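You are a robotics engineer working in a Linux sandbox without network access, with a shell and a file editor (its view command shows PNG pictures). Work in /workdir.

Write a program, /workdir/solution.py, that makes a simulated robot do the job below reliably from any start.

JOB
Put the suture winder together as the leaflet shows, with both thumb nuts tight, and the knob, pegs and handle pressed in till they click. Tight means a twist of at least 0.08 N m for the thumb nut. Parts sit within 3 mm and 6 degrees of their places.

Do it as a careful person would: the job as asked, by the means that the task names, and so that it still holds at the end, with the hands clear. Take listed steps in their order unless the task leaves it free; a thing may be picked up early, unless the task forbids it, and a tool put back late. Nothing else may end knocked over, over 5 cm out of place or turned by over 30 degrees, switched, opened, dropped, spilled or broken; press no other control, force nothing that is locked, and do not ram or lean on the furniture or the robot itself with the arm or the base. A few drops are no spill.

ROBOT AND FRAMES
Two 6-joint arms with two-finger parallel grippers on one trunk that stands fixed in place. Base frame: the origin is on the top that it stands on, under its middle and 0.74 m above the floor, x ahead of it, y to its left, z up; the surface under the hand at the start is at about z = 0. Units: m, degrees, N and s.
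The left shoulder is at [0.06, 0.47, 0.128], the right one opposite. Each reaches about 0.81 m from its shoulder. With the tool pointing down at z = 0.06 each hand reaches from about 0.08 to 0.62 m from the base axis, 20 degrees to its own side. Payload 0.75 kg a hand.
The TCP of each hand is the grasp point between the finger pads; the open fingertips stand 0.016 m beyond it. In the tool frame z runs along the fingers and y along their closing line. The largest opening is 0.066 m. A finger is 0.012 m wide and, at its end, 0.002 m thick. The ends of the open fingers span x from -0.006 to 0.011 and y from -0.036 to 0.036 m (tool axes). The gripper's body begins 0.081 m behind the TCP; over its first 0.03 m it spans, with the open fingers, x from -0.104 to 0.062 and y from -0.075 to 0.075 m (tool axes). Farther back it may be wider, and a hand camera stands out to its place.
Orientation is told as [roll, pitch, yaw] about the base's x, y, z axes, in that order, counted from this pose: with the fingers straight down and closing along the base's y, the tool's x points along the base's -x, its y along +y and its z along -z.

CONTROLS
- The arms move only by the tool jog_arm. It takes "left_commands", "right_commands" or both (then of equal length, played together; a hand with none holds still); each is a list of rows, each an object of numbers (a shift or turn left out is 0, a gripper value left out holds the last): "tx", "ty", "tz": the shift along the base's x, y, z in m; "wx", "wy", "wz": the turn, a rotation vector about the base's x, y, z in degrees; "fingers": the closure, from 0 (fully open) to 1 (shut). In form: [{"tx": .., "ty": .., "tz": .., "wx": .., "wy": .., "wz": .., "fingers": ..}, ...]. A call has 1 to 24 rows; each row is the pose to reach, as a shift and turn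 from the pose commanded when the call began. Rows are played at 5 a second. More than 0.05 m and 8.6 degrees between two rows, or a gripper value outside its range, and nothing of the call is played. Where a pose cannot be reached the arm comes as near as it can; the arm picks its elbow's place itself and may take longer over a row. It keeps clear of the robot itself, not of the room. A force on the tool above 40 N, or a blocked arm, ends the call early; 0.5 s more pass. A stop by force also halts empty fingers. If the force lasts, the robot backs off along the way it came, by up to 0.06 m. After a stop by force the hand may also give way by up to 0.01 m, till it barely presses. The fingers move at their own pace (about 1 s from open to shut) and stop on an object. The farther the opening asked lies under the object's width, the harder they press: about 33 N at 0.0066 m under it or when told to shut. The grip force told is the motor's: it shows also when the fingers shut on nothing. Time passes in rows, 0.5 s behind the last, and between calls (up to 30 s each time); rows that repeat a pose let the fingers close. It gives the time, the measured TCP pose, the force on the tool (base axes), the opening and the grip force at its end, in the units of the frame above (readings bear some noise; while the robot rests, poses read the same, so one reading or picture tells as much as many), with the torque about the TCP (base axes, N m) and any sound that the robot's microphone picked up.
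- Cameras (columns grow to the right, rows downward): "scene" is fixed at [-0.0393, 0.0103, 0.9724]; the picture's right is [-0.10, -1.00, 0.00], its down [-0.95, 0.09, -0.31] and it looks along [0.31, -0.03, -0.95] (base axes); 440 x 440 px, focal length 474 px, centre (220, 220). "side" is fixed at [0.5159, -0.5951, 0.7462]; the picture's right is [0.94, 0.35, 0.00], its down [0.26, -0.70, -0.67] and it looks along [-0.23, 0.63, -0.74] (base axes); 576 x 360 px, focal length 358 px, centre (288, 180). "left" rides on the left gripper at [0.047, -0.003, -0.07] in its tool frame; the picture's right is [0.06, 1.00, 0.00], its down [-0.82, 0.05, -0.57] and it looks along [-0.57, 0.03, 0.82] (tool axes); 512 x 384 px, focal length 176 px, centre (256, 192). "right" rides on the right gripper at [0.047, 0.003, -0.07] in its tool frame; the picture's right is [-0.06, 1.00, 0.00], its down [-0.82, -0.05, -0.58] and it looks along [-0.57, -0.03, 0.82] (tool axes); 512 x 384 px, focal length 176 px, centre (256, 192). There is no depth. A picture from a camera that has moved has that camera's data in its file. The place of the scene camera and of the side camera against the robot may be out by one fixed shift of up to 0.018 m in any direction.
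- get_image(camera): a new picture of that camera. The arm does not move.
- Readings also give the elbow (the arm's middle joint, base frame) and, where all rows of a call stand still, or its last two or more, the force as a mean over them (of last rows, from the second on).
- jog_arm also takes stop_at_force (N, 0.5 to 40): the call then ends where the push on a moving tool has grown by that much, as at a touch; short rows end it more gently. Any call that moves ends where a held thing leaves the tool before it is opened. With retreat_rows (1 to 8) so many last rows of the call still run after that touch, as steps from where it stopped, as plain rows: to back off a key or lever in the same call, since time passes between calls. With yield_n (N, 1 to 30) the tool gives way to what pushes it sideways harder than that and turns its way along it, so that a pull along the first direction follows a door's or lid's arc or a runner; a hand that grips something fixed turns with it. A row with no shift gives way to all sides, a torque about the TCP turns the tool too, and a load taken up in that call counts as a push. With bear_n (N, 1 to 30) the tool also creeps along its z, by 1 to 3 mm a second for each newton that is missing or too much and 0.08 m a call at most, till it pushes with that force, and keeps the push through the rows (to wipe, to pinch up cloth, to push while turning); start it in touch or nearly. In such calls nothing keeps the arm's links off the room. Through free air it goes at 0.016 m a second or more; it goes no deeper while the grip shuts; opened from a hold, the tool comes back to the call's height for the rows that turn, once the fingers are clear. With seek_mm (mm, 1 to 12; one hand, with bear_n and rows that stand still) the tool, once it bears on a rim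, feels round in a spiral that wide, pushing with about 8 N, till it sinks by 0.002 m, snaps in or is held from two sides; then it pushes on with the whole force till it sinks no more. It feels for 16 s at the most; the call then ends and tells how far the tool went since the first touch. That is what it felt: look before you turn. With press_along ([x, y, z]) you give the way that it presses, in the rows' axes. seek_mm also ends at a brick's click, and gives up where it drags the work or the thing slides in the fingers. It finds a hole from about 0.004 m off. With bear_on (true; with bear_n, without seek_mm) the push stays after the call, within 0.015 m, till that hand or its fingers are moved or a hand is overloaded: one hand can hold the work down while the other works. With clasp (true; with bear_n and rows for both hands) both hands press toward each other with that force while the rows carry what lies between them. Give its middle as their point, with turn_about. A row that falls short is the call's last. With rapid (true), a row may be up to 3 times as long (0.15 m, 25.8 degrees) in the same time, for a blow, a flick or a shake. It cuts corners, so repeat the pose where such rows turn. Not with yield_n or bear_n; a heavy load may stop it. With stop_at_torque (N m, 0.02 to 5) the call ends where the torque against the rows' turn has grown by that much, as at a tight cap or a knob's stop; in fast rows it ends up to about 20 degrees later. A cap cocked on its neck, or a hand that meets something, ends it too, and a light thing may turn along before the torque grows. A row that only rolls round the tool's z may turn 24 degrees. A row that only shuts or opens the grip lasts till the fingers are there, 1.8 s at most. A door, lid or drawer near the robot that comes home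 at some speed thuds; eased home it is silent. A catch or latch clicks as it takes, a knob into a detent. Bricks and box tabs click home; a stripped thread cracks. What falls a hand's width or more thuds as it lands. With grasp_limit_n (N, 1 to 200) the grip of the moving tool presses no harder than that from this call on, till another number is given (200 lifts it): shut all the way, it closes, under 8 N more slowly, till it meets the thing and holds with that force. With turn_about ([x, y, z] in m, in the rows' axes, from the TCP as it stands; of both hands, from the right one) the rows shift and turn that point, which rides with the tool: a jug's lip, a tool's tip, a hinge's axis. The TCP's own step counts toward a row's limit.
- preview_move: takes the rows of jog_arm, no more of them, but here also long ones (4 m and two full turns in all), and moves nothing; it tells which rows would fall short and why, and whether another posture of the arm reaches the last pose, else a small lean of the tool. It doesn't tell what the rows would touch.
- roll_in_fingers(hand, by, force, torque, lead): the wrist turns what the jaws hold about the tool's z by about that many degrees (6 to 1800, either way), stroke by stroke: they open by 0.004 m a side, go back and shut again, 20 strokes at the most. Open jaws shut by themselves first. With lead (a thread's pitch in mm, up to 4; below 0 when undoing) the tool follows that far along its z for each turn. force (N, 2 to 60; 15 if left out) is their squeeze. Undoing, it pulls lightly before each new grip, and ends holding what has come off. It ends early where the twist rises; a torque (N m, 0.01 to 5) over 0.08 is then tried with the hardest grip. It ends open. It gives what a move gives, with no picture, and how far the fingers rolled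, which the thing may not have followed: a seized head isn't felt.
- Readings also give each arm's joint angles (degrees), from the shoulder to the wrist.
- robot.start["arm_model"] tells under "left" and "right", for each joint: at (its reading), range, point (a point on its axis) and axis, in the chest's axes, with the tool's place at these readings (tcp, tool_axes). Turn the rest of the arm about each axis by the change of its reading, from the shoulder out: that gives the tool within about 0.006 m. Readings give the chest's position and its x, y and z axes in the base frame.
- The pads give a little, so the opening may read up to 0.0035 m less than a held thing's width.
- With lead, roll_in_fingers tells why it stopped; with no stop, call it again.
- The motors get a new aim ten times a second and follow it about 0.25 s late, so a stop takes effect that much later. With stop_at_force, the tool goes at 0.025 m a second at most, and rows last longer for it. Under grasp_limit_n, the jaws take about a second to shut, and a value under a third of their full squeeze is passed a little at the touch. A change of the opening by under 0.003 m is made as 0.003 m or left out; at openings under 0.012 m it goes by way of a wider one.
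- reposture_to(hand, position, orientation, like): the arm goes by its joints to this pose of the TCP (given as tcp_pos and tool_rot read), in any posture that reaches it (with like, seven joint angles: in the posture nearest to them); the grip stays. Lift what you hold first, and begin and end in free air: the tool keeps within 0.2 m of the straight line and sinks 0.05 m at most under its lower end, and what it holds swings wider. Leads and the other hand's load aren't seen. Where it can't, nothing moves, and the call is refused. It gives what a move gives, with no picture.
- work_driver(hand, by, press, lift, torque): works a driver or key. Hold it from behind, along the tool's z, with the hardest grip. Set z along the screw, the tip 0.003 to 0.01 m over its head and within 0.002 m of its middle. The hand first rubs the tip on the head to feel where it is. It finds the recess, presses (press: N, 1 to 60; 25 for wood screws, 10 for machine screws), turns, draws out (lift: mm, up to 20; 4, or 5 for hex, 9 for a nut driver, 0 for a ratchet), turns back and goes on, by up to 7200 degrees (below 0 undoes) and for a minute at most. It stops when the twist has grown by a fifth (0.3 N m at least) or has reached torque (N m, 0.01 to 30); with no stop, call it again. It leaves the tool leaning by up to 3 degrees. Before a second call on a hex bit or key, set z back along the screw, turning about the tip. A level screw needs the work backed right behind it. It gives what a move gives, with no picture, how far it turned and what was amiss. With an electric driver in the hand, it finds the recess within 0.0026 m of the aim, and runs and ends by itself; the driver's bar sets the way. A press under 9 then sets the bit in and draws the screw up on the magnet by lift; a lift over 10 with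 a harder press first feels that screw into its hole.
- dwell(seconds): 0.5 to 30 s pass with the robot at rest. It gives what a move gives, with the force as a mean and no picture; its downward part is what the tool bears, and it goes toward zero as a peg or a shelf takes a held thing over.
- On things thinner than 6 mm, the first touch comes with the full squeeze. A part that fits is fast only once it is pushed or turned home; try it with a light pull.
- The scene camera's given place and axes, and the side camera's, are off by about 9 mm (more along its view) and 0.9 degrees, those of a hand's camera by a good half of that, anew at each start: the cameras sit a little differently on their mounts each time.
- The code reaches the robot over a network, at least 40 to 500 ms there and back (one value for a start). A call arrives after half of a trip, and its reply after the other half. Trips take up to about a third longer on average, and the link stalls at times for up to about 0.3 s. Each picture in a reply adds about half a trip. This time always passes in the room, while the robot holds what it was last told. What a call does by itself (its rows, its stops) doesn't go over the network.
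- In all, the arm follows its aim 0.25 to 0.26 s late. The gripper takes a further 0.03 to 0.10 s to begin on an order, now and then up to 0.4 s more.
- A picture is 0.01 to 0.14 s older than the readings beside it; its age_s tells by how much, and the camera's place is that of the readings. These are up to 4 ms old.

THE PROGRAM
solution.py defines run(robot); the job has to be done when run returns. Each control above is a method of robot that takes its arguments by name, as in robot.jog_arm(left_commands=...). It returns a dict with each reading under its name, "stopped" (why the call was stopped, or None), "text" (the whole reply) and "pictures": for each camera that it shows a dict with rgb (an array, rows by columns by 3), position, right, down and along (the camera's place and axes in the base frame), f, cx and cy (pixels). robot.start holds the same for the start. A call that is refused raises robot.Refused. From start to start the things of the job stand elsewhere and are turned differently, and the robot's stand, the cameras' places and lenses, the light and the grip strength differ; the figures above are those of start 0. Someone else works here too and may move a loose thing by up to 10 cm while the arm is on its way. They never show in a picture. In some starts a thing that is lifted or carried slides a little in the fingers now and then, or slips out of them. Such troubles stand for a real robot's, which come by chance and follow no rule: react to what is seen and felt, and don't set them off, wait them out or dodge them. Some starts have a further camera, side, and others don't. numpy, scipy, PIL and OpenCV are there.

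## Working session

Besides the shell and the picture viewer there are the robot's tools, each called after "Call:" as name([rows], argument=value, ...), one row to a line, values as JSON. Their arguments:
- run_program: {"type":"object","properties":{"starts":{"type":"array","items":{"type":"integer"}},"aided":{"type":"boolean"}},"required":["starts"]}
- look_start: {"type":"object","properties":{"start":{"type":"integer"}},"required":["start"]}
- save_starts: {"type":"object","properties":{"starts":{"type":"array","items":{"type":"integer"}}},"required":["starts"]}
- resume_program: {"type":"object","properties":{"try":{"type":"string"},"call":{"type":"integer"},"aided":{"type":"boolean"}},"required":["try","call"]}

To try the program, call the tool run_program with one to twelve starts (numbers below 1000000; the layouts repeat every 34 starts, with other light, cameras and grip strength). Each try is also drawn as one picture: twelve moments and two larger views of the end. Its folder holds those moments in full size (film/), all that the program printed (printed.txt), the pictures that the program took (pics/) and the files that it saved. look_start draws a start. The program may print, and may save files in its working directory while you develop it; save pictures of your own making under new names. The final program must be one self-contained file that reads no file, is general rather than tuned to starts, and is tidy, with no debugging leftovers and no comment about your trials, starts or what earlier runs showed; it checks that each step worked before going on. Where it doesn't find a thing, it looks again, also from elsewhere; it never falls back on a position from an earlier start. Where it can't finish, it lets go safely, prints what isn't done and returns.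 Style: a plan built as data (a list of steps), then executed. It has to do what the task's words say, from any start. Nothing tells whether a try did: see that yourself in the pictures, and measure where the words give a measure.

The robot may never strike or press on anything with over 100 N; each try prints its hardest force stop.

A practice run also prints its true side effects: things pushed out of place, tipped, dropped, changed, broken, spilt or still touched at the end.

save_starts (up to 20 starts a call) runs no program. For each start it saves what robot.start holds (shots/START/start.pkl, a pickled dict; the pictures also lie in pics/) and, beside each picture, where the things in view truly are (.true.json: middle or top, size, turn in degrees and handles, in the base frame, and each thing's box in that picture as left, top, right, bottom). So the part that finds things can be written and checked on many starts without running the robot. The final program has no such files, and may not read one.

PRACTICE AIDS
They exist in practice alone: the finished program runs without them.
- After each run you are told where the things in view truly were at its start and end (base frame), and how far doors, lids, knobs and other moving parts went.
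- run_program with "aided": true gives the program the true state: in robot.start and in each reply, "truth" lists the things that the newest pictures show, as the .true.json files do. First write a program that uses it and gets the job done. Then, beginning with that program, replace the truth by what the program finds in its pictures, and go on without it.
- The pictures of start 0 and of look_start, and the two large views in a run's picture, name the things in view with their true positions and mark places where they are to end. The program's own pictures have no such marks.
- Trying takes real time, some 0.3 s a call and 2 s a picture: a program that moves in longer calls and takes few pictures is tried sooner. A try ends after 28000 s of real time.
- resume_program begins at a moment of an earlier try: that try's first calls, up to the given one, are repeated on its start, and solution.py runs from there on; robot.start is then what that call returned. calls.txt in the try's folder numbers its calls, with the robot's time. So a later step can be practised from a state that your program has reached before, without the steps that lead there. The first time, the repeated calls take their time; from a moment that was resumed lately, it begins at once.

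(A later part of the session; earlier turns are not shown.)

```bash
cd /workdir; for s in 1 6 7; do echo "--- $s"; sed -n '/The fault/,$p' runs/054_start$s/dev.txt | grep "true\|plan\|put down\|Mishap\|Done\|firm" | cut -c1-60 | tr '\n' ';' | sed 's/  */ /g'; echo; done; echo; sed -n "/doesn't catch/,\$p" runs/054_start4/dev.txt | cut -c1-130 | head -52
```

```text
--- 1
 plan 9.78 right detour;Mishap with the second nut: the second nut isn't where it wa; plan 9.72 right detour; put down 3.9; plan 2.35 right ;Done: mount the second nut.; true [(0.053, 178)]; true [(0.053, 178)]; true [(0.053, 179)]; true [(0.053, 177)];Mishap with the second nut: its thread doesn't catch.; plan 8.31 right detour; put down 2.62; plan 2.21 right ; true [(0.059, 0)]; true [(0.059, 0)]; firm 0.19 1.11 [ 1.6 2.7 -0.3] 20.6; firm 0.17 1.0 [ 1.3 2.5 -0.1] 20.6;Done: tighten the second nut.;
--- 6
 plan 9.78 right detour; put down 3.59; plan 2.53 right ;Done: mount the first nut.; true [(0.053, 178)]; true [(0.053, 178)]; true [(0.053, 179)]; true [(0.053, 177)];Mishap with the first nut: its thread doesn't catch.; plan 8.25 right detour; put down 2.51; plan 2.13 right ; true [(0.059, 0)]; true [(0.059, 0)]; firm 0.07 0.62 [ 1.3 2.5 -0.2] 20.5; firm 0.09 0.54 [ 4.5 10.1 -0.7] 20.5; firm 0.03 0.76 [ 0.6 2.6 -0.2] 20.5; firm 0.01 0.13 [-2.3 -3.4 -3.4] 20.5; firm 0.07 0.31 [5.8 8.2 0.2] 20.5; firm 0.2 0.85 [3.5 5. 0. ] 20.7; firm 0.18 0.76 [3.6 3.9 0. ] 20.7;Done: tighten the first nut.;
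--- 7
 plan 9.57 right detour; put down 4.02; plan 3.6 right ;Done: mount the second nut.; true [(0.053, 179)]; true [(0.053, 179)]; true [(0.053, 179)]; true [(0.053, 177)];Mishap with the second nut: its thread doesn't catch.; plan 8.19 right detour; put down 2.55; plan 2.14 right ; true [(0.059, 0)]; true [(0.059, 0)]; firm 0.16 0.84 [ 0.2 -3.1 0.4] 20.5; firm 0.2 1.0 [0.2 2.3 0.2] 20.5;Done: tighten the second nut.;

Mishap with the first nut: its thread doesn't catch.
find base 1 [(2.11,[406,-21,40])]
  twins [1.81, 1.24]
== mount first nut call 233 shot 55 t 481 real 303
find first nut 1 [(2.03,[365,-44,53])]
   seated? [12.04  1.14] 179.97
   plan 8.38 left detour
   reach ((0.78), (0.7)) ['base']
   reach ((0.68), (0.69)) ['base']
   closed 20.6 33.4
   in hand ((0.32), (0.34)) [-0.51  0.    0.43 -0.    0.   -0.  ] ['base']
   put down 2.61
   in hand ((0.79), (0.69)) [-2.07 -0.05  1.58  0.06 -0.64 -0.06] ['base']
find first nut 1 [(2.08,[221,139,11])]
   plan 2.2 left 
   reach 0.81 ['base', 'block']
   reach 0.91 []
   closed 20.6 32.9
   in hand 0.8 [-2.31  0.01 -1.14 -0.    0.2  -0.  ] []
   in hand ((0.68), (0.66)) [-2.22 -0.01 -0.95  0.15  0.47  0.18] ['base']
   in hand ((0.7), (0.75)) [-2.26 -0.05 -0.91  0.19  0.61  0.24] ['base']
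   feed short 10.7 off 0.6 F [-5. 12.  8.] op 20.6 
   feed short 10.0 off 1.0 F [-4.  5.  9.] op 20.6 
   feed short 9.6 off 1.4 F [-2. -0. 10.] op 20.6 
   feed short 9.5 off 1.6 F [ 0. -0. 12.] op 20.6 
   shifted first nut ((0.55), (0.71)) [-0.08  0.54 -0.59 -9.78 -1.22  0.3 ]
   in hand ((0.55), (0.71)) [ -3.08  -0.19  -2.92   0.46 -10.35   1.33] ['base', 'block']
   seek 0 short 8.0 off 2.2 F [-1.  2. -2.] op 20.6 
   in hand ((0.72), (0.73)) [ -3.67  -0.23  -3.     0.44 -14.72   1.16] ['base']
Mishap with the first nut: the first nut sticks.
   put down inf
Mishap with the first nut: there is no place to put the first nut down.
   put down inf
Mishap with the first nut: there is no place to put the first nut down.
   put down inf
Mishap with the first nut: there is no place to put the first nut down.
   put down inf
Mishap with the first nut: there is no place to put the first nut down.
   put down inf
Mishap with the first nut: there is no place to put the first nut down.
   put down inf
Mishap with the first nut: there is no place to put the first nut down.
Mishap with the first nut: the first nut won't go into its place.
find base 1 [(2.01,[405,-21,40])]
  twins [1.71, 1.1]
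== mount first nut call 295 shot 69 t 612 real 405
   put down inf
Mishap with the first nut: there is no place to put the first nut down.
   put down inf
Mishap with the first nut: there is no place to put the first nut down.
   put down inf
Mishap with the first nut: there is no place to put the first nut down.
```

```bash
cd /workdir; wc -l src/*.py; cat dev/faults.txt; grep -n "def " src/j_skill.py | cut -c1-150
```

```text
    32 src/a2_paint.py
   132 src/a_geom.py
   175 src/b_shape.py
   198 src/c_vision.py
   125 src/d_parts.py
   122 src/e_kin.py
   115 src/f_belief.py
   250 src/g_arm.py
   321 src/h2_find.py
   143 src/h3_eyes.py
   256 src/h_world.py
   141 src/i_grip.py
   621 src/j_skill.py
    47 src/k_plan.py
  2678 total
{1: {'only': ('crank wheel', 'second nut'), 'tighten': 1, 'second nut': 'flip'}, 2: {'only': ('winding wheel', 'first nut'), 'tighten': 1, 'first nut': 'flip'}, 3: {'only': ('crank wheel', 'second nut'), 'tighten': 1, 'second nut': 'flip'}, 4: {'only': ('winding wheel', 'first nut'), 'tighten': 1, 'first nut': 'flip'}, 5: {'only': ('crank wheel', 'second nut'), 'tighten': 1, 'second nut': 'flip'}, 6: {'only': ('winding wheel', 'first nut'), 'tighten': 1, 'first nut': 'flip'}, 7: {'only': ('crank wheel', 'second nut'), 'tighten': 1, 'second nut': 'flip'}, 8: {'only': ('winding wheel', 'first nut'), 'tighten': 1, 'first nut': 'flip'}, 9: {'only': ('crank wheel', 'second nut'), 'tighten': 1, 'second nut': 'flip'}, 10: {'only': ('winding wheel', 'first nut'), 'tighten': 1, 'first nut': 'flip'}, 11: {'only': ('crank wheel', 'second nut'), 'tighten': 1, 'second nut': 'flip'}, 12: {'only': ('winding wheel', 'first nut'), 'tighten': 1, 'first nut': 'flip'}}12:def nearest_turn(kind, frame, wanted):
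21:    def __init__(self, world):
24:    def site(self, thing, frame, slack, away):
28:    def glance(self, arm):
36:    def reach(self, thing, stance, fitted=False):
51:    def close(self, thing, stance):
58:    def hold(self, thing, stance):
68:    def take(self, thing, stance, fitted=False):
73:    def pick_up(self, thing, stance):
81:    def stance_at(self, site, thing):
88:    def tool_for(self, thing, frame):
91:    def back_off(self, arm):
100:    def perches(self, thing, tilt=None):
120:    def put_down(self, thing, target=None, tilt=None):
145:    def first_stance(self, thing, target):
172:    def fetch(self, thing, target):
201:def seat(host, place, stroke, left=0.0, rotation=np.eye(3)):
224:    def __init__(self, world):
229:    def home(self, thing):
234:    def home_site(self, thing):
238:    def progress(self, thing):
245:    def engaged(self, thing):
251:    def seated(self, thing):
258:    def fix(self, thing):
265:    def clicks(self):
268:    def line_up(self, thing, offset=0.0):
283:    def feed(self, thing, last_tool, rim=np.inf):
303:    def seek(self, thing):
311:    def slide_in(self, thing):
330:    def push_until_click(self, thing, aims_for, most_travel):
345:    def press(self, thing):
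349:        def aims_for(force, travel):
354:    def clamp(self, thing):
361:        def aims_for(force, _):
365:    def click_in(self, thing, target):
392:    def square_up(self, thing):
404:    def bracing(self, thing, backed):
421:    def grasp_engaged(self, thing, target):
429:    def attempt(self, thing, clicks, backed):
460:    def recover(self, thing, clicked):
472:    def excuse(self, thing, trouble, clicked=False):
480:    def mount(self, name, clicks=False, backed=None):
502:    def screwing(self, nut):
521:    def gauge(self, nut, arm):
528:    def round_nut(self, nut, stance, height):
537:    def firm(self, arm):
548:    def stroke(self, nut, stance, angle, step):
559:    def spin_down(self, nut, stance, first, last):
577:    def restart(self, nut, stance):
590:    def screw(self, nut):
603:    def tighten(self, name):
```

```bash
cd /workdir; cat src/j_skill.py | sed -n 1,420p
```

```text
# ---------------------------------------------------------------- taking and leaving parts

HOVER, ROOMY, TIGHT_SPOT = 0.012, (7 * MM, 0.045), (4 * MM, 0.024)
AT_REST = spread_of((1, 1, 0.3), (0.3, 0.3, 1.5))
IN_FINGERS = spread_of((0.7, 0.1, 0.7), (0.3, 1, 0.5))
PUSHED = spread_of((1.2, 0.1, 1.2), (0.3, 6, 0.5))
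TOUCHED = spread_of((0.5, 0.1, 0.5), (0.3, 3, 0.5))


def nearest_turn(kind, frame, wanted):
    """Of the poses in which the part looks as at frame, the one that is turned least against `wanted`."""
    relative = frame[:3, :3].T @ wanted[:3, :3]
    angle = np.arctan2(relative[1, 0] - relative[0, 1], relative[0, 0] + relative[1, 1])
    step = 2 * np.pi / len(TURNS[kind]) if len(TURNS[kind]) < 3 else 1e-6
    return frame @ pose(rotation=rz(step * np.round(angle / step)))


class Hands:
    def __init__(self, world):
        self.world, self.things, self.arms, self.eyes = world, world.things, list(world.arms.values()), Eyes(world)

    def site(self, thing, frame, slack, away):
        obstacles = {arm: self.world.obstacles(arm, [thing], PARKED[arm.partner.hand]) for arm in self.arms}
        return Site(thing.kind, frame, obstacles, slack, away)

    def glance(self, arm):
        """Takes a picture and checks how the part lies in the fingers; gives the landmarks seen in place too."""
        shot, landmarks = self.eyes.glance(arm)
        if arm.held:
            self.world.track(shot, arm.held, IN_FINGERS)
            log("   in hand", self.world.shares, difference(arm.held.local, self.planned) / U6, [t.name for t in landmarks])
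        return shot, landmarks

    def reach(self, thing, stance, fitted=False):
        """Brings the open fingers from where they hover to round a part, looking twice on the way."""
        arm, grip = stance.arm, stance.grip
        for share in (0.35, 0):
            shot, landmarks = self.glance(arm)
            found = self.world.track(shot, thing, AT_REST)
            log("   reach", self.world.shares, [t.name for t in landmarks])
            if not arm.partner.held and LOOKS[thing.kind].twin < 360 and self.world.turn_round(shot, thing):
                raise Trouble(f"the {thing.name} lies the other way round")
            confirmed = thing.parent in landmarks if thing.kind == "peg" else thing.letdowns_at(thing.frame()) > 1
            if not (found or confirmed or (fitted and landmarks)):
                raise Trouble(f"the {thing.name} isn't where it was seen")
            goal = nearest_turn(thing.kind, thing.frame(), stance.tool @ grip.hold) @ inverse(grip.hold)
            arm.slide(shifted(goal, share * stance.away), 0.01, 0.002 if share == 0 else np.inf)

    def close(self, thing, stance):
        arm = stance.arm
        arm.set_fingers(0)
        log("   closed", arm.opening / MM, arm.reply[arm.hand + "_finger_force"])
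        if not -4 * MM < arm.opening - stance.grip.width < 1.5 * MM:
            raise Trouble(f"the fingers didn't shut squarely on the {thing.name}")

    def hold(self, thing, stance):
        """Shuts the fingers on a part, which goes with the hand from then on."""
        arm, grip = stance.arm, stance.grip
        self.close(thing, stance)
        local = inverse(arm.frame()) @ nearest_turn(thing.kind, thing.frame(), arm.frame() @ grip.hold)
        hold = shifted(grip.hold, (local[:3, 3] - grip.hold[:3, 3]) * [1, 0, 1])
        thing.put(arm, arm.frame() @ hold, spread_of((1, 0.3, 1), (1.2, 1.2, 1.2)))
        arm.held, arm.held_width = thing, grip.width
        self.planned = grip.hold  # dev

    def take(self, thing, stance, fitted=False):
        self.world.bring(stance.arm, stance.hover(), stance.opening)
        self.reach(thing, stance, fitted)
        self.hold(thing, stance)

    def pick_up(self, thing, stance):
        nest = thing.parent
        self.take(thing, stance)
        stance.arm.slide(shifted(stance.arm.frame(), 0.035 * EZ), 0.008)
        if nest:
            nest.loosen(0.2 * ON_TABLE)
        self.glance(stance.arm)

    def stance_at(self, site, thing):
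        """How the arm that holds a part can bring it to a site, as it now lies in the fingers."""
        arm = thing.parent
        if arm not in site.obstacles:
            return NO_STANCE
        return site.best(arm, Grip(thing.local, arm.held_width))

    def tool_for(self, thing, frame):
        return nearest_turn(thing.kind, frame, thing.frame()) @ inverse(thing.local)

    def back_off(self, arm):
        """Opens the fingers a little and draws them back."""
        if arm.held:
            arm.release()
        arm.set_fingers(min(arm.opening + 9 * MM, FULL_OPENING))
        tool = arm.frame()
        ways = [shifted(tool, length * way) for length in (0.04, 0.025) for way in (-tool[:3, 2], EZ)]
        arm.slide(next((goal for goal in ways if leeway(backward(arm.hand, goal)) > 0), ways[-1]), 0.01)

    def perches(self, thing, tilt=None):
        """Sites on free parts of the table where a part can be left and taken anew; an upturned nut on its side."""
        points = np.vstack([other.points()[::7, :2] for other in self.world.known() if other is not thing])
        feet = np.array(list(SHOULDERS.values()))[:, :2]
        rim = ConvexHull(np.vstack([points, feet])).equations
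        spots = np.mgrid[-0.2:0.6:0.015, -0.4:0.4:0.015].reshape(2, -1).T
        room = np.min([cKDTree(points).query(spots)[0], norm_of(spots) - 0.06, cdist(spots, feet).min(1) - 0.12,
                       -(spots @ rim[:, :2].T + rim[:, 2]).max(1) + 0.03], 0) - thing.shape.radius
        merit = np.where(room > 0.012, room.clip(0, 0.07) - 0.2 * cdist(spots, feet).max(1), -np.inf)
        lies = resting(thing.kind, 90 if thing.kind == "nut" and thing.frame()[2, 2] < -0.5 else tilt)
        lies = shifted(lies, -carry(lies, thing.shape.middle) * [1, 1, 0])
        obstacles = self.site(thing, lies, *ROOMY).obstacles
        for _ in range(10):
            if np.isinf(merit.max()):
                return
            spot = spots[merit.argmax()]
            merit[norm_of(spots - spot) < 0.08] = -np.inf
            for spin in spins(30 if lies[2, 2] < 0.5 else 60 if thing.kind in KEY_HOLES else 360):
                yield Site(thing.kind, pose((*spot, 0)) @ spin @ lies, obstacles, 6 * MM, 0.04 * EZ)

    def put_down(self, thing, target=None, tilt=None):
        """Leaves the held part on the table, if need be so that it can be taken to a target from there."""
        cost, stance, perches = np.inf, None, list(self.perches(thing, tilt))
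        lasts = target.stances(GRIPS[thing.kind]) if target else []
        for gap in (0.0025, 0.006, 0.012):
            for perch in perches if stance is None else ():
                there = self.stance_at(perch.raised(gap), thing)
                if there.cost < cost:
                    total = there.cost + (min(perch.match(lasts, cost - there.cost)[0], 50) if lasts else 0)
                    if total < cost:
                        cost, stance, frame, drop = total, there, perch.frame, gap - 0.0045
        log("   put down", cost)
        if stance is None:
            raise Trouble(f"there is no place to put the {thing.name} down")
        arm = stance.arm
        self.world.bring(arm, stance.hover())
        self.glance(arm)
        tool = self.tool_for(thing, frame)
        arm.slide(shifted(tool, (drop + 0.01) * EZ), 0.01)
        arm.slide(shifted(tool, drop * EZ), 0.004, learn=False)
        frame = nearest_turn(thing.kind, frame, thing.frame())
        self.back_off(arm)
        thing.put(None, frame, ON_TABLE)
        thing.ends_known = target is not None

    def first_stance(self, thing, target):
        """How to take a part for a target, and whether it must be left on the table and taken anew on the way."""
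        frames = [thing.frame()]
        if thing.reversible and frames[0][2, 2] < 0.5:
            frames.append(thing.end_for_end(frames[0]))
        best, lasts = (np.inf, None, False, None), target.stances(GRIPS[thing.kind])
        onward = functools.cache(lambda: sorted(((perch.match(lasts)[0] + 2.5, perch) for perch in self.perches(thing)),
                                                key=lambda entry: entry[0]))
        for (handicap, room), frame in itertools.product(((0, ROOMY), (1.5, TIGHT_SPOT)), frames):
            source = self.site(thing, frame, *room)
            cost, first, _ = source.match(lasts, best[0] - handicap)
            if first:
                best = (cost + handicap, first, False, frame)
            if best[0] > handicap + 3.5:
                firsts = source.stances(GRIPS[thing.kind] + SPARE_GRIPS[thing.kind] * bool(handicap))
                for further, perch in onward():
                    cost, _, first = perch.match(firsts, best[0] - handicap - further if further < np.inf else 0)
                    if first:
                        best = (cost + handicap + further, first, True, frame)
        _, first, detour, frame = best
        log("   plan", best[0], first and first.arm.hand, "detour" * detour)
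        if first is None:
            raise Trouble(f"no hand can take the {thing.name} from where it lies to its place")
        if frame is not frames[0]:
            thing.put(thing.parent, frame, AT_REST)
        return first, detour

    def fetch(self, thing, target):
        """Takes a part and gives the stance in which it comes to the target."""
        for _ in range(4):
            detour = False
            if not isinstance(thing.parent, Arm):
                thing.letdowns.append(thing.middle())
                first, detour = self.first_stance(thing, target)
                self.pick_up(thing, first)
                thing.letdowns.clear()
            last = self.stance_at(target, thing)
            if not detour and last.cost < 12:
                return last
            self.put_down(thing, target)
            self.eyes.locate(thing)
        raise Trouble(f"no hand can bring the {thing.name} to its place")


# ---------------------------------------------------------------- fitting parts

@dataclass(frozen=True, eq=False)
class Seat:
    """Where a part belongs, in the axes of the thing that takes it; its way there from the first touch; and how
    much of that way is left when it has slid as far as it goes without force."""
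    host: str
    frame: np.ndarray
    stroke: np.ndarray
    left: float


def seat(host, place, stroke, left=0.0, rotation=np.eye(3)):
    return Seat(host, at_mm(*place, rotation), np.array(stroke) * MM, left * MM)


SEATS = {
    "reel": seat("base", (CHEEKS[0] - 10.5, CHEEKS[1], 60), (0, 0, -65), 1, ry(90 * DEG)),
    "axle": seat("base", (CHEEKS[0] - CHEEK_FACE + 53, *CHEEKS[1:]), (53, 0, 0), 0, ry(-90 * DEG)),
    "knob": seat("base", (CHEEKS[0] + CHEEK_FACE + 0.9, *CHEEKS[1:]), (-15, 0, 0), 2.5, ry(90 * DEG)),
    "roller": seat("base", (*POST, 52), (0, 0, -26), 1),
    "winding wheel": seat("base", (*STUDS[0], 18), (0, 0, -39.7), 1),
    "crank wheel": seat("base", (*STUDS[1], 18), (0, 0, -39.7), 1),
    "first nut": seat("base", (*STUDS[0], 46.7), (0, 0, -11), 6),
    "second nut": seat("base", (*STUDS[1], 46.7), (0, 0, -11), 6),
    "handle": seat("crank wheel", (HANDLE_CIRCLE, 0, 3), (0, 0, -10), 2.5),
    "first peg": seat("winding wheel", (PEG_CIRCLE, 0, 3), (0, 0, -10), 3.5),
    "second peg": seat("winding wheel", (-PEG_CIRCLE, 0, 3), (0, 0, -10), 3.5),
}
TRIES = 7
PECKS = np.mgrid[-5:5.1:0.5, -5:5.1:0.5, 0:1].reshape(3, -1).T * MM
PITCH, TIGHT = 1 * MM, 0.125


class Fitter(Hands):
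    def __init__(self, world):
        super().__init__(world)
        for name, place in SEATS.items():
            self.things[name].seat = place

    def home(self, thing):
        """A part's place and its stroke, in the robot's axes."""
        host = self.things[thing.seat.host].frame()
        return host @ thing.seat.frame, host[:3, :3] @ thing.seat.stroke

    def home_site(self, thing):
        frame, stroke = self.home(thing)
        return self.site(thing, frame, 2.5 * MM, -stroke - HOVER * unit(stroke))

    def progress(self, thing):
        """How far a part is short of its place along the stroke, and how far its leading end is off to the side."""
        frame, stroke = self.home(thing)
        off = frame[:3, 3] - thing.frame()[:3, 3]
        short = off @ unit(stroke)
        return short, norm(off - short * unit(stroke))

    def engaged(self, thing):
        (frame, stroke), (short, aside) = self.home(thing), self.progress(thing)
        lean = angle_between(frame[:3, 2], thing.frame()[:3, 2])
        aside /= 2 if isinstance(thing.parent, Arm) else 1
        return -0.006 < short < norm(stroke) - 0.002 and aside < 0.0045 and min(lean, np.pi - lean) < 12 * DEG

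    def seated(self, thing):
        frame, seat = self.home(thing)[0], thing.seat
        twist = norm(difference(nearest_turn(thing.kind, frame, thing.frame()), thing.frame())[3:])
        log("   seated?", np.array(self.progress(thing)) / MM, twist / DEG)
        return (self.engaged(thing) and self.progress(thing)[0] < seat.left + 0.0045
                and (thing.kind not in KEY_HOLES or twist < 5 * DEG))

    def fix(self, thing):
        """Takes a part to be in its place for good."""
        frame = self.home(thing)[0]
        if thing.kind in KEY_HOLES:
            frame = pose(frame[:3, 3], rz(heading(thing.frame()[:3, 0])))
        thing.put(self.things[thing.seat.host], frame, spread_of(0.3, (0.2, 0.2, 2)))

    def clicks(self):
        return sum(arm.clicks for arm in self.arms)

    def line_up(self, thing, offset=0.0):
        """Brings the held part before its stroke unless it is on its way; gives the tool's pose at the stroke's end."""
        arm, host = thing.parent, self.things[thing.seat.host]
        if self.engaged(thing):
            return shifted(arm.frame(), self.progress(thing)[0] * unit(self.home(thing)[1]))
        for gap in (0.007, 0.002):
            shot, landmarks = self.glance(arm)
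            seen = host.kind in KEY_HOLES and self.world.track(shot, host, spread_of(0.1, (0.05, 0.05, 2)))
            if not seen and self.things["base"] not in landmarks and "base" in self.eyes.moved(shot):
                raise Trouble("the base isn't where it was seen")
            frame, stroke = self.home(thing)
            last_tool = shifted(self.tool_for(thing, frame), offset)
            arm.slide(shifted(last_tool, -stroke - gap * unit(stroke)), 0.005, 0.0015 if gap < 0.005 else np.inf)
        return last_tool

    def feed(self, thing, last_tool, rim=np.inf):
        """Slides the held part along its stroke as far as it goes without force; False if it sticks before.

        While it is more than `rim` short of its place, it isn't urged on.
        """
        arm, way, left = thing.parent, unit(self.home(thing)[1]), thing.seat.left
        short, heard, stalls, steer = self.progress(thing)[0], self.clicks(), 0, np.zeros(3)
        while short > left - 0.002 and self.clicks() == heard:
            goal = max(short - 0.005, left - 0.004) - (0, 0.002, 0.001, 0.003)[stalls]
            arm.slide(shifted(last_tool, steer - goal * way), 0.0025, learn=False)
            before, short = short, self.progress(thing)[0]
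            state(self, thing, "   feed")
            stalls = 0 if before - short > 0.25 * (before - goal) else stalls + 1
            firm = stalls > 1 or (stalls and arm.force[2] > 9)
            if stalls > 3 or (firm and not left + 0.003 < short < rim):
                return short < left + 0.003
            astray = (last_tool @ thing.local - thing.frame())[:3, 3]
            steer = (0.7 * steer + 0.6 * (astray - way * (astray @ way))).clip(-0.002, 0.002)
        return True

    def seek(self, thing):
        """Lets the hand feel gently round for the hole and push on."""
        arm = thing.parent
        arm.act("jog_arm", bear_n=8, seek_mm=4, press_along=unit(self.home(thing)[1]).tolist(),
                **{arm.hand + "_commands": [{"tx": 0}] * 2})
        thing.loosen(PUSHED)
        state(self, thing, f"   seek {self.clicks()}")

    def slide_in(self, thing):
        """Slides the held part on its way; where it sticks, the hand feels for the hole."""
        arm, heard, last_tool = thing.parent, self.clicks(), self.line_up(thing)
        for _ in range(2):
            if self.feed(thing, last_tool):
                return
            self.glance(arm)
            if self.progress(thing)[0] < thing.seat.left + 0.002:
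                return
            self.seek(thing)
            self.glance(arm)
            if self.clicks() > heard:
                return
            if not self.engaged(thing):
                break
            last_tool = self.tool_for(thing, self.home(thing)[0])
        if not (self.engaged(thing) and self.feed(thing, last_tool)):
            raise Trouble(f"the {thing.name} sticks")

    def push_until_click(self, thing, aims_for, most_travel):
        """Pushes the held part ever harder, with the aims that a function gives for a force; whether it clicks."""
        heard, start = self.clicks(), self.progress(thing)[0]
        for force in range(4, 29, 4):
            goals = aims_for(force * unit(self.home(thing)[1]), start - self.progress(thing)[0])
            stopped = jog_together({arm: np.linspace(arm.aim, goal, 4)[[1, 2, 3, 3]] for arm, goal in goals.items()},
                                   pushing=True)
            state(self, thing, f"   press {force} {self.clicks()} {[round(norm(one.force)) for one in goals]}")
            short, aside = self.progress(thing)
            astray = short < -0.005 or aside > 0.012 or start - short > most_travel
            if self.clicks() > heard or stopped or astray or norm(thing.parent.force) > 36:
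                break
        jog_together({arm: np.linspace(arm.aim, arm.eased(), 3)[1:] for arm in goals})
        return self.clicks() > heard

    def press(self, thing):
        """Presses the held part on along its stroke; whether it clicks."""
        arm, tool, point = thing.parent, thing.parent.frame(), thing.middle()

        def aims_for(force, travel):
            ahead = shifted(tool, (min(travel, 0.004) + 0.0015) * unit(force))
            return {arm: arm.leaning(ahead, unit(force)) + arm.give(force, point)}
        return self.push_until_click(thing, aims_for, 0.0065)

    def clamp(self, thing):
        """Presses the held part against what the other hand holds; whether it clicks.

        No allowance is made for the joints' friction, since in a level push it would read as an overload.
        """
        arm, point, rests = thing.parent, thing.middle(), {arm: arm.still() for arm in self.arms}

        def aims_for(force, _):
            return {one: rests[one] + one.give(force if one is arm else -force, point) for one in self.arms}
        return self.push_until_click(thing, aims_for, 0.012)

    def click_in(self, thing, target):
        """Presses a pin into its hole in a wheel; whether it clicks.

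        Where it lands beside the hole, the touch tells how far it stands out of the fingers; it is lifted and set
        down where the hole is then most likely to be. If it jams in the hole, it is let go and taken anew.
        """
        heard, steer, stroke = self.clicks(), np.zeros(3), norm(thing.seat.stroke)
        chances = np.exp(-0.5 * (norm_of(PECKS) / 0.002) ** 2)
        for _ in range(14):
            arm, aim = thing.parent, PECKS[chances.argmax()] * (not self.engaged(thing))
            log("   peck", aim / MM, steer / MM)
            deep = self.feed(thing, self.line_up(thing, aim + steer), stroke - 0.002)
            if self.clicks() > heard or (deep and self.press(thing)):
                thing.put(arm, shifted(thing.frame(), -aim), IN_FINGERS)
                return True
            if deep:
                self.back_off(arm)
                thing.put(None, shifted(self.home(thing)[0], thing.seat.left * EZ), 0.2 * AT_REST)
                self.grasp_engaged(thing, target)
                continue
            landed = (thing.frame() - self.home(thing)[0])[:3, 3]
            thing.put(arm, shifted(thing.frame(), (stroke - landed[2]) * EZ), TOUCHED)
            arm.slide(shifted(arm.frame(), 0.009 * EZ), 0.005, learn=False)
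            chances *= 1 - 0.85 * np.exp(-(norm_of((PECKS - landed)[:, :2]) / 0.0015) ** 2)
            steer = (steer + 0.4 * (aim - landed) * [1, 1, 0]).clip(-0.0015, 0.0015)
        return False

    def square_up(self, thing):
        """Turns a wheel to stand as the leaflet shows it, by the part that has just been pressed into it."""
        arm, wheel = thing.parent, self.things[thing.seat.host]
        wanted = nearest_turn(wheel.kind, self.home(wheel)[0], wheel.frame())
        self.glance(arm)
        angle = wrap(heading(thing.seat.frame[:3, 3]) - heading(carry(inverse(wanted), thing.frame()[:3, 3])))
        log("   square up", angle / DEG)
        if abs(angle) > 1.5 * DEG:
            swings = wanted @ pose(rotation=rz(np.linspace(0, angle, 6)[1:])) @ inverse(wanted)
            arm.follow(backward(arm.hand, swings @ arm.frame()), 0.003, learn=False)
        wheel.put(wheel.parent, wanted, spread_of(0.3, (0.2, 0.2, 3)))

    def bracing(self, thing, backed):
        """The stance in which one hand backs a part, and the site at which the other presses the thing onto it."""
        heads = self.site(backed, backed.frame(), 4 * MM, 0.035).stances(GRIPS[backed.kind])
        source, options = self.site(thing, thing.frame(), *ROOMY), []
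        for arm in self.arms:
            for back in [back for back in heads if back.arm is arm.partner][:5]:
                target = self.home_site(thing)
                target.obstacles = {arm: self.world.obstacles(arm, [thing], backward(back.arm.hand, back.tool))}
                if lasts := target.stances(GRIPS[thing.kind]):
                    direct = self.stance_at(target, thing).cost if thing.parent in self.arms else source.match(lasts)[0]
                    options.append((back.cost + min(lasts[0].cost + 4, direct), back, target))
        cost, back, target = min(options, key=lambda option: option[0], default=(np.inf, None, None))
        log("   bracing", cost, back and back.arm.hand)
        if cost == np.inf:
            raise Trouble(f"the hands can't get at both ends of the {backed.name}")
        return back, target
```

```bash
cd /workdir; sed -n 420,621p src/j_skill.py; cat src/k_plan.py
```

```text
    def grasp_engaged(self, thing, target):
        """Takes hold of a part that is already on its way in."""
        lasts = Site(thing.kind, target.frame, target.obstacles, 2.5 * MM, 0.0).stances(GRIPS[thing.kind])
        first = Site(thing.kind, thing.frame(), target.obstacles, 4 * MM, 0.03).match(lasts)[1]
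        if first is None:
            raise Trouble(f"no hand can get at the {thing.name}")
        self.take(thing, first, fitted=True)

    def attempt(self, thing, clicks, backed):
        back, target = self.bracing(thing, backed) if backed else (None, self.home_site(thing))
        if self.engaged(thing) and not isinstance(thing.parent, Arm):
            self.grasp_engaged(thing, target)
        else:
            stance = self.fetch(thing, target)
            self.world.bring(stance.arm, stance.hover())
        if back:
            self.world.travel(back.arm, back.hover(), back.opening)
            self.reach(backed, back, fitted=True)
            self.close(backed, back)
        if thing.seat.host in KEY_HOLES:
            clicked = self.click_in(thing, target)
        else:
            heard = self.clicks()
            self.slide_in(thing)
            clicked = clicks and (self.clicks() > heard or self.clamp(thing))
        if clicks and not clicked:
            raise Trouble(f"the {thing.name} doesn't click")
        arm = thing.parent
        if thing.seat.host in KEY_HOLES:
            self.square_up(thing)
        if thing.kind in KEY_HOLES:
            self.glance(arm)
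            turned = nearest_turn(thing.kind, self.home(thing)[0], thing.frame())
            arm.slide(pose(thing.frame()[:3, 3], turned[:3, :3]) @ inverse(thing.local), learn=False)
        self.back_off(arm)
        if back:
            self.back_off(back.arm)
        return self.world.track(self.glance(arm)[0], thing, AT_REST)

    def recover(self, thing, clicked):
        """Gets the hands clear after a mishap; a part that is still held stays in the hand unless it has clicked."""
        for arm in self.arms:
            if arm.held and clicked:
                self.back_off(arm)
            elif arm.held and self.progress(thing)[1] < 0.02:
                stroke = self.home(thing)[1]
                out = norm(stroke) + HOVER - self.progress(thing)[0]
                arm.slide(shifted(arm.frame(), -max(out, 0.002) * unit(stroke)), 0.005, learn=False)
            elif not arm.held and arm.frame()[2, 3] < 0.17:
                self.back_off(arm)

    def excuse(self, thing, trouble, clicked=False):
        """Tells of a mishap and gets clear of it."""
        print(f"Mishap with the {thing.name}: {trouble}.")
        try:
            self.recover(thing, clicked)
        except Trouble as further:
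            print(f"And then: {further}.")

    def mount(self, name, clicks=False, backed=None):
        """Puts a part in its place, trying again after mishaps; every other time with a new grip."""
        thing, heard, seen = self.things[name], self.clicks(), False
        for number in range(TRIES):
            try:
                if isinstance(thing.parent, Arm) and number % 2 == 0 and thing.kind != "peg":
                    self.put_down(thing)
                    self.eyes.locate(self.things["base"])
                clicked = clicks and self.clicks() > heard
                if not clicked and thing.seat.host in KEY_HOLES:
                    self.eyes.find_holes(self.things[thing.seat.host])
                if not (seen or clicked or isinstance(thing.parent, Arm)):
                    frame, stroke = self.home(thing)
                    self.eyes.locate(thing, [shifted(frame, -share * stroke) for share in (0.1, 0.55)] * bool(number))
                if clicked or (not clicks and not isinstance(thing.parent, Arm) and self.seated(thing)):
                    return self.fix(thing)
                seen = self.attempt(thing, clicks, self.things.get(backed)) and self.seated(thing)
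            except Trouble as trouble:
                self.excuse(thing, trouble, clicks and self.clicks() > heard)
                seen = False
        raise Trouble(f"the {name} won't go into its place")

    def screwing(self, nut):
        """A stance over a nut, as upright as can be, and the span through which the last joint can turn there."""
        site, options = self.site(nut, nut.frame(), 5 * MM, 0.025), []
        rolls = np.linspace(LOWEST[5], HIGHEST[5], 85)[2:-5]
        for arm, (tilt, grip) in itertools.product(self.arms, SCREWING.items()):
            if (stance := site.best(arm, grip)).cost < np.inf:
                posture = backward(arm.hand, stance.tool)
                balls = arm_balls(arm.hand, np.c_[np.tile(posture[:5], (len(rolls), 1)), rolls], BODY_BALLS)
                free = (site.obstacles[arm].gaps(*balls) > 6 * MM) & (abs(tilt * np.sin(rolls - posture[5])) < 4.5)
                span = max((list(run) for fits, run in itertools.groupby(range(len(rolls)), free.__getitem__) if fits),
                           key=len, default=[0])
                if len(span) > 6:
                    options.append((stance.cost + 16 / len(span) + abs(tilt) / 8, stance, *rolls[span][[0, -1]]))
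        if not options:
            raise Trouble(f"no hand has room to turn the {nut.name}")
        _, stance, first, last = min(options, key=lambda option: option[0])
        log("   screwing", stance and stance.arm.hand, first / DEG, last / DEG, np.arccos(-stance.tool[2, 2]) / DEG)
        return stance, first, last

    def gauge(self, nut, arm):
        """Looks how high a nut is on its stud; if that can't be made out, takes it to be at the thread's start."""
        nut.put(self.things["base"], shifted(self.home(nut)[0], 0.003 * EZ), spread_of((0.3, 0.3, 4), 0.3))
        seen = self.world.measure(self.glance(arm)[0], nut)
        log("   gauge", seen, self.progress(nut)[0] / MM, tru(self.world, nut.name))
        return self.progress(nut)[0] if seen else nut.seat.left

    def round_nut(self, nut, stance, height):
        """Centres the open fingers on a nut that is some way up its stud."""
        arm = stance.arm
        rotation = align(arm.frame()[:3, 2], stance.tool[:3, 2]) @ arm.frame()[:3, :3]
        middle = self.home(nut)[0][:3, 3] + (7.5 * MM + max(height, 0.001)) * EZ
        tool = pose(middle - rotation @ NUT_MIDDLE, rotation)
        if norm(difference(tool, arm.frame())[:3]) > 1.5 * MM:
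            arm.slide(tool, 0.008, 1.5 * MM)

    def firm(self, arm):
        """Turns on by a few degrees; whether the twist holds at well over what is asked for."""
        twists = []
        for _ in range(5):
            arm.roll(2.5 * DEG)
            twists.append(arm.twist)
            log("   firm", twists[-1], (arm.aim - arm.joints)[5] / DEG, arm.force, arm.opening / MM)
            if sum(twist > TIGHT for twist in twists) == 2:
                return True
        return False

    def stroke(self, nut, stance, angle, step):
        """Turns a gripped nut by an angle, or till the twist rises; whether it is tight then."""
        arm, parts = stance.arm, int(np.ceil(angle / min(165 * DEG, 15 * step)))
        for _ in range(parts):
            stopped = arm.roll(angle / parts, step, stop_at_torque=0.08)
            if arm.opening < 0.8 * stance.grip.width:
                raise Trouble(f"the fingers slid off the {nut.name}")
            if stopped or arm.twist > 0.8 * TIGHT:
                return self.firm(arm)
        return False

    def spin_down(self, nut, stance, first, last):
        """Turns a nut stroke by stroke; whether it gets tight by the time that it must be down."""
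        arm = stance.arm
        height = self.gauge(nut, arm)
        while height > -0.003:
            arm.roll(first - arm.posture()[5])
            self.round_nut(nut, stance, height)
            self.close(nut, stance)
            tight = self.stroke(nut, stance, last - first, (20 if height > 0.0023 else 7) * DEG)
            height -= PITCH * max(arm.posture()[5] - first, 0.3 * (last - first)) / (2 * np.pi)
            log("   stroke", height / MM, tight)
            arm.set_fingers(stance.opening)
            if tight and height > 0.0025:
                raise Trouble(f"the {nut.name} jams before it is down")
            if tight:
                return True
        return False

    def restart(self, nut, stance):
        """Lifts a nut that has slid past the start of the thread and lowers it till it catches."""
        arm = stance.arm
        height = self.gauge(nut, arm)
        self.round_nut(nut, stance, height)
        self.close(nut, stance)
        nut.put(arm, nut.frame(), IN_FINGERS)
        arm.held, arm.held_width = nut, stance.grip.width
        arm.slide(shifted(arm.frame(), (nut.seat.left + 0.002 - height) * EZ), 0.003, 0.0015, learn=False)
        self.slide_in(nut)
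        arm.release()
        arm.set_fingers(stance.opening)

    def screw(self, nut):
        """Screws down a nut that sits on its stud; False if it turns without ever getting tight."""
        stance, first, last = self.screwing(nut)
        arm = stance.arm
        self.world.bring(arm, stance.hover(), stance.opening)
        self.round_nut(nut, stance, self.gauge(nut, arm) + 0.014)
        tight = self.spin_down(nut, stance, first, last)
        if not tight:
            self.restart(nut, stance)
            tight = self.spin_down(nut, stance, first, last)
        self.back_off(arm)
        return tight

    def tighten(self, name):
        """Screws a nut down till it is tight, trying again after mishaps.

        Its faces look alike, so if its thread doesn't catch, it is put on again the other way up.
        """
        nut = self.things[name]
        for number in range(5):
            try:
                if number:
                    self.eyes.locate(self.things["base"])
                    self.mount(name)
                if self.screw(nut):
                    return self.fix(nut)
                print(f"Mishap with the {name}: its thread doesn't catch.")
                nut.put(None, nut.end_for_end(self.home(nut)[0]), AT_REST)
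                nut.reversible = False
            except Trouble as trouble:
                self.excuse(nut, trouble)
        raise Trouble(f"the {name} won't get tight")


# ---------------------------------------------------------------- the plan

# The leaflet's steps in order: what is done, to which part, and how.
PLAN = (
    ("mount", "reel", {}),
    ("mount", "axle", {}),
    ("mount", "knob", {"clicks": True, "backed": "axle"}),
    ("mount", "roller", {}),
    ("mount", "winding wheel", {}),
    ("mount", "crank wheel", {}),
    ("mount", "first nut", {}),
    ("tighten", "first nut", {}),
    ("mount", "second nut", {}),
    ("tighten", "second nut", {}),
    ("mount", "handle", {"clicks": True}),
    ("mount", "first peg", {"clicks": True}),
    ("mount", "second peg", {"clicks": True}),
)


def let_go(fitter):
    """Sets down whatever is still held, a peg on its end, and takes both hands clear."""
    moves = [(arm, functools.partial(fitter.put_down, arm.held, tilt=0 if arm.held.kind == "peg" else None))
             for arm in fitter.arms if arm.held]
    moves += [(arm, functools.partial(fitter.world.park, arm)) for arm in fitter.arms]
    for arm, move in moves:
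        try:
            move()
        except (Trouble, ValueError) as trouble:
            print(f"The {arm.hand} hand isn't clear: {trouble}.")


def run(robot):
    fitter, to_do = Fitter(World(robot)), list(PLAN)
    try:
        fitter.eyes.look_round()
        while to_do:
            action, name, options = to_do[0]
            getattr(fitter, action)(name, **options)
            print(f"Done: {action} the {name}.")
            to_do.pop(0)
    except (Trouble, ValueError) as trouble:
        print(f"Giving up: {trouble}.")
        print("Not done: " + ", ".join(f"{action} the {name}" for action, name, _ in to_do) + ".")
    let_go(fitter)
```

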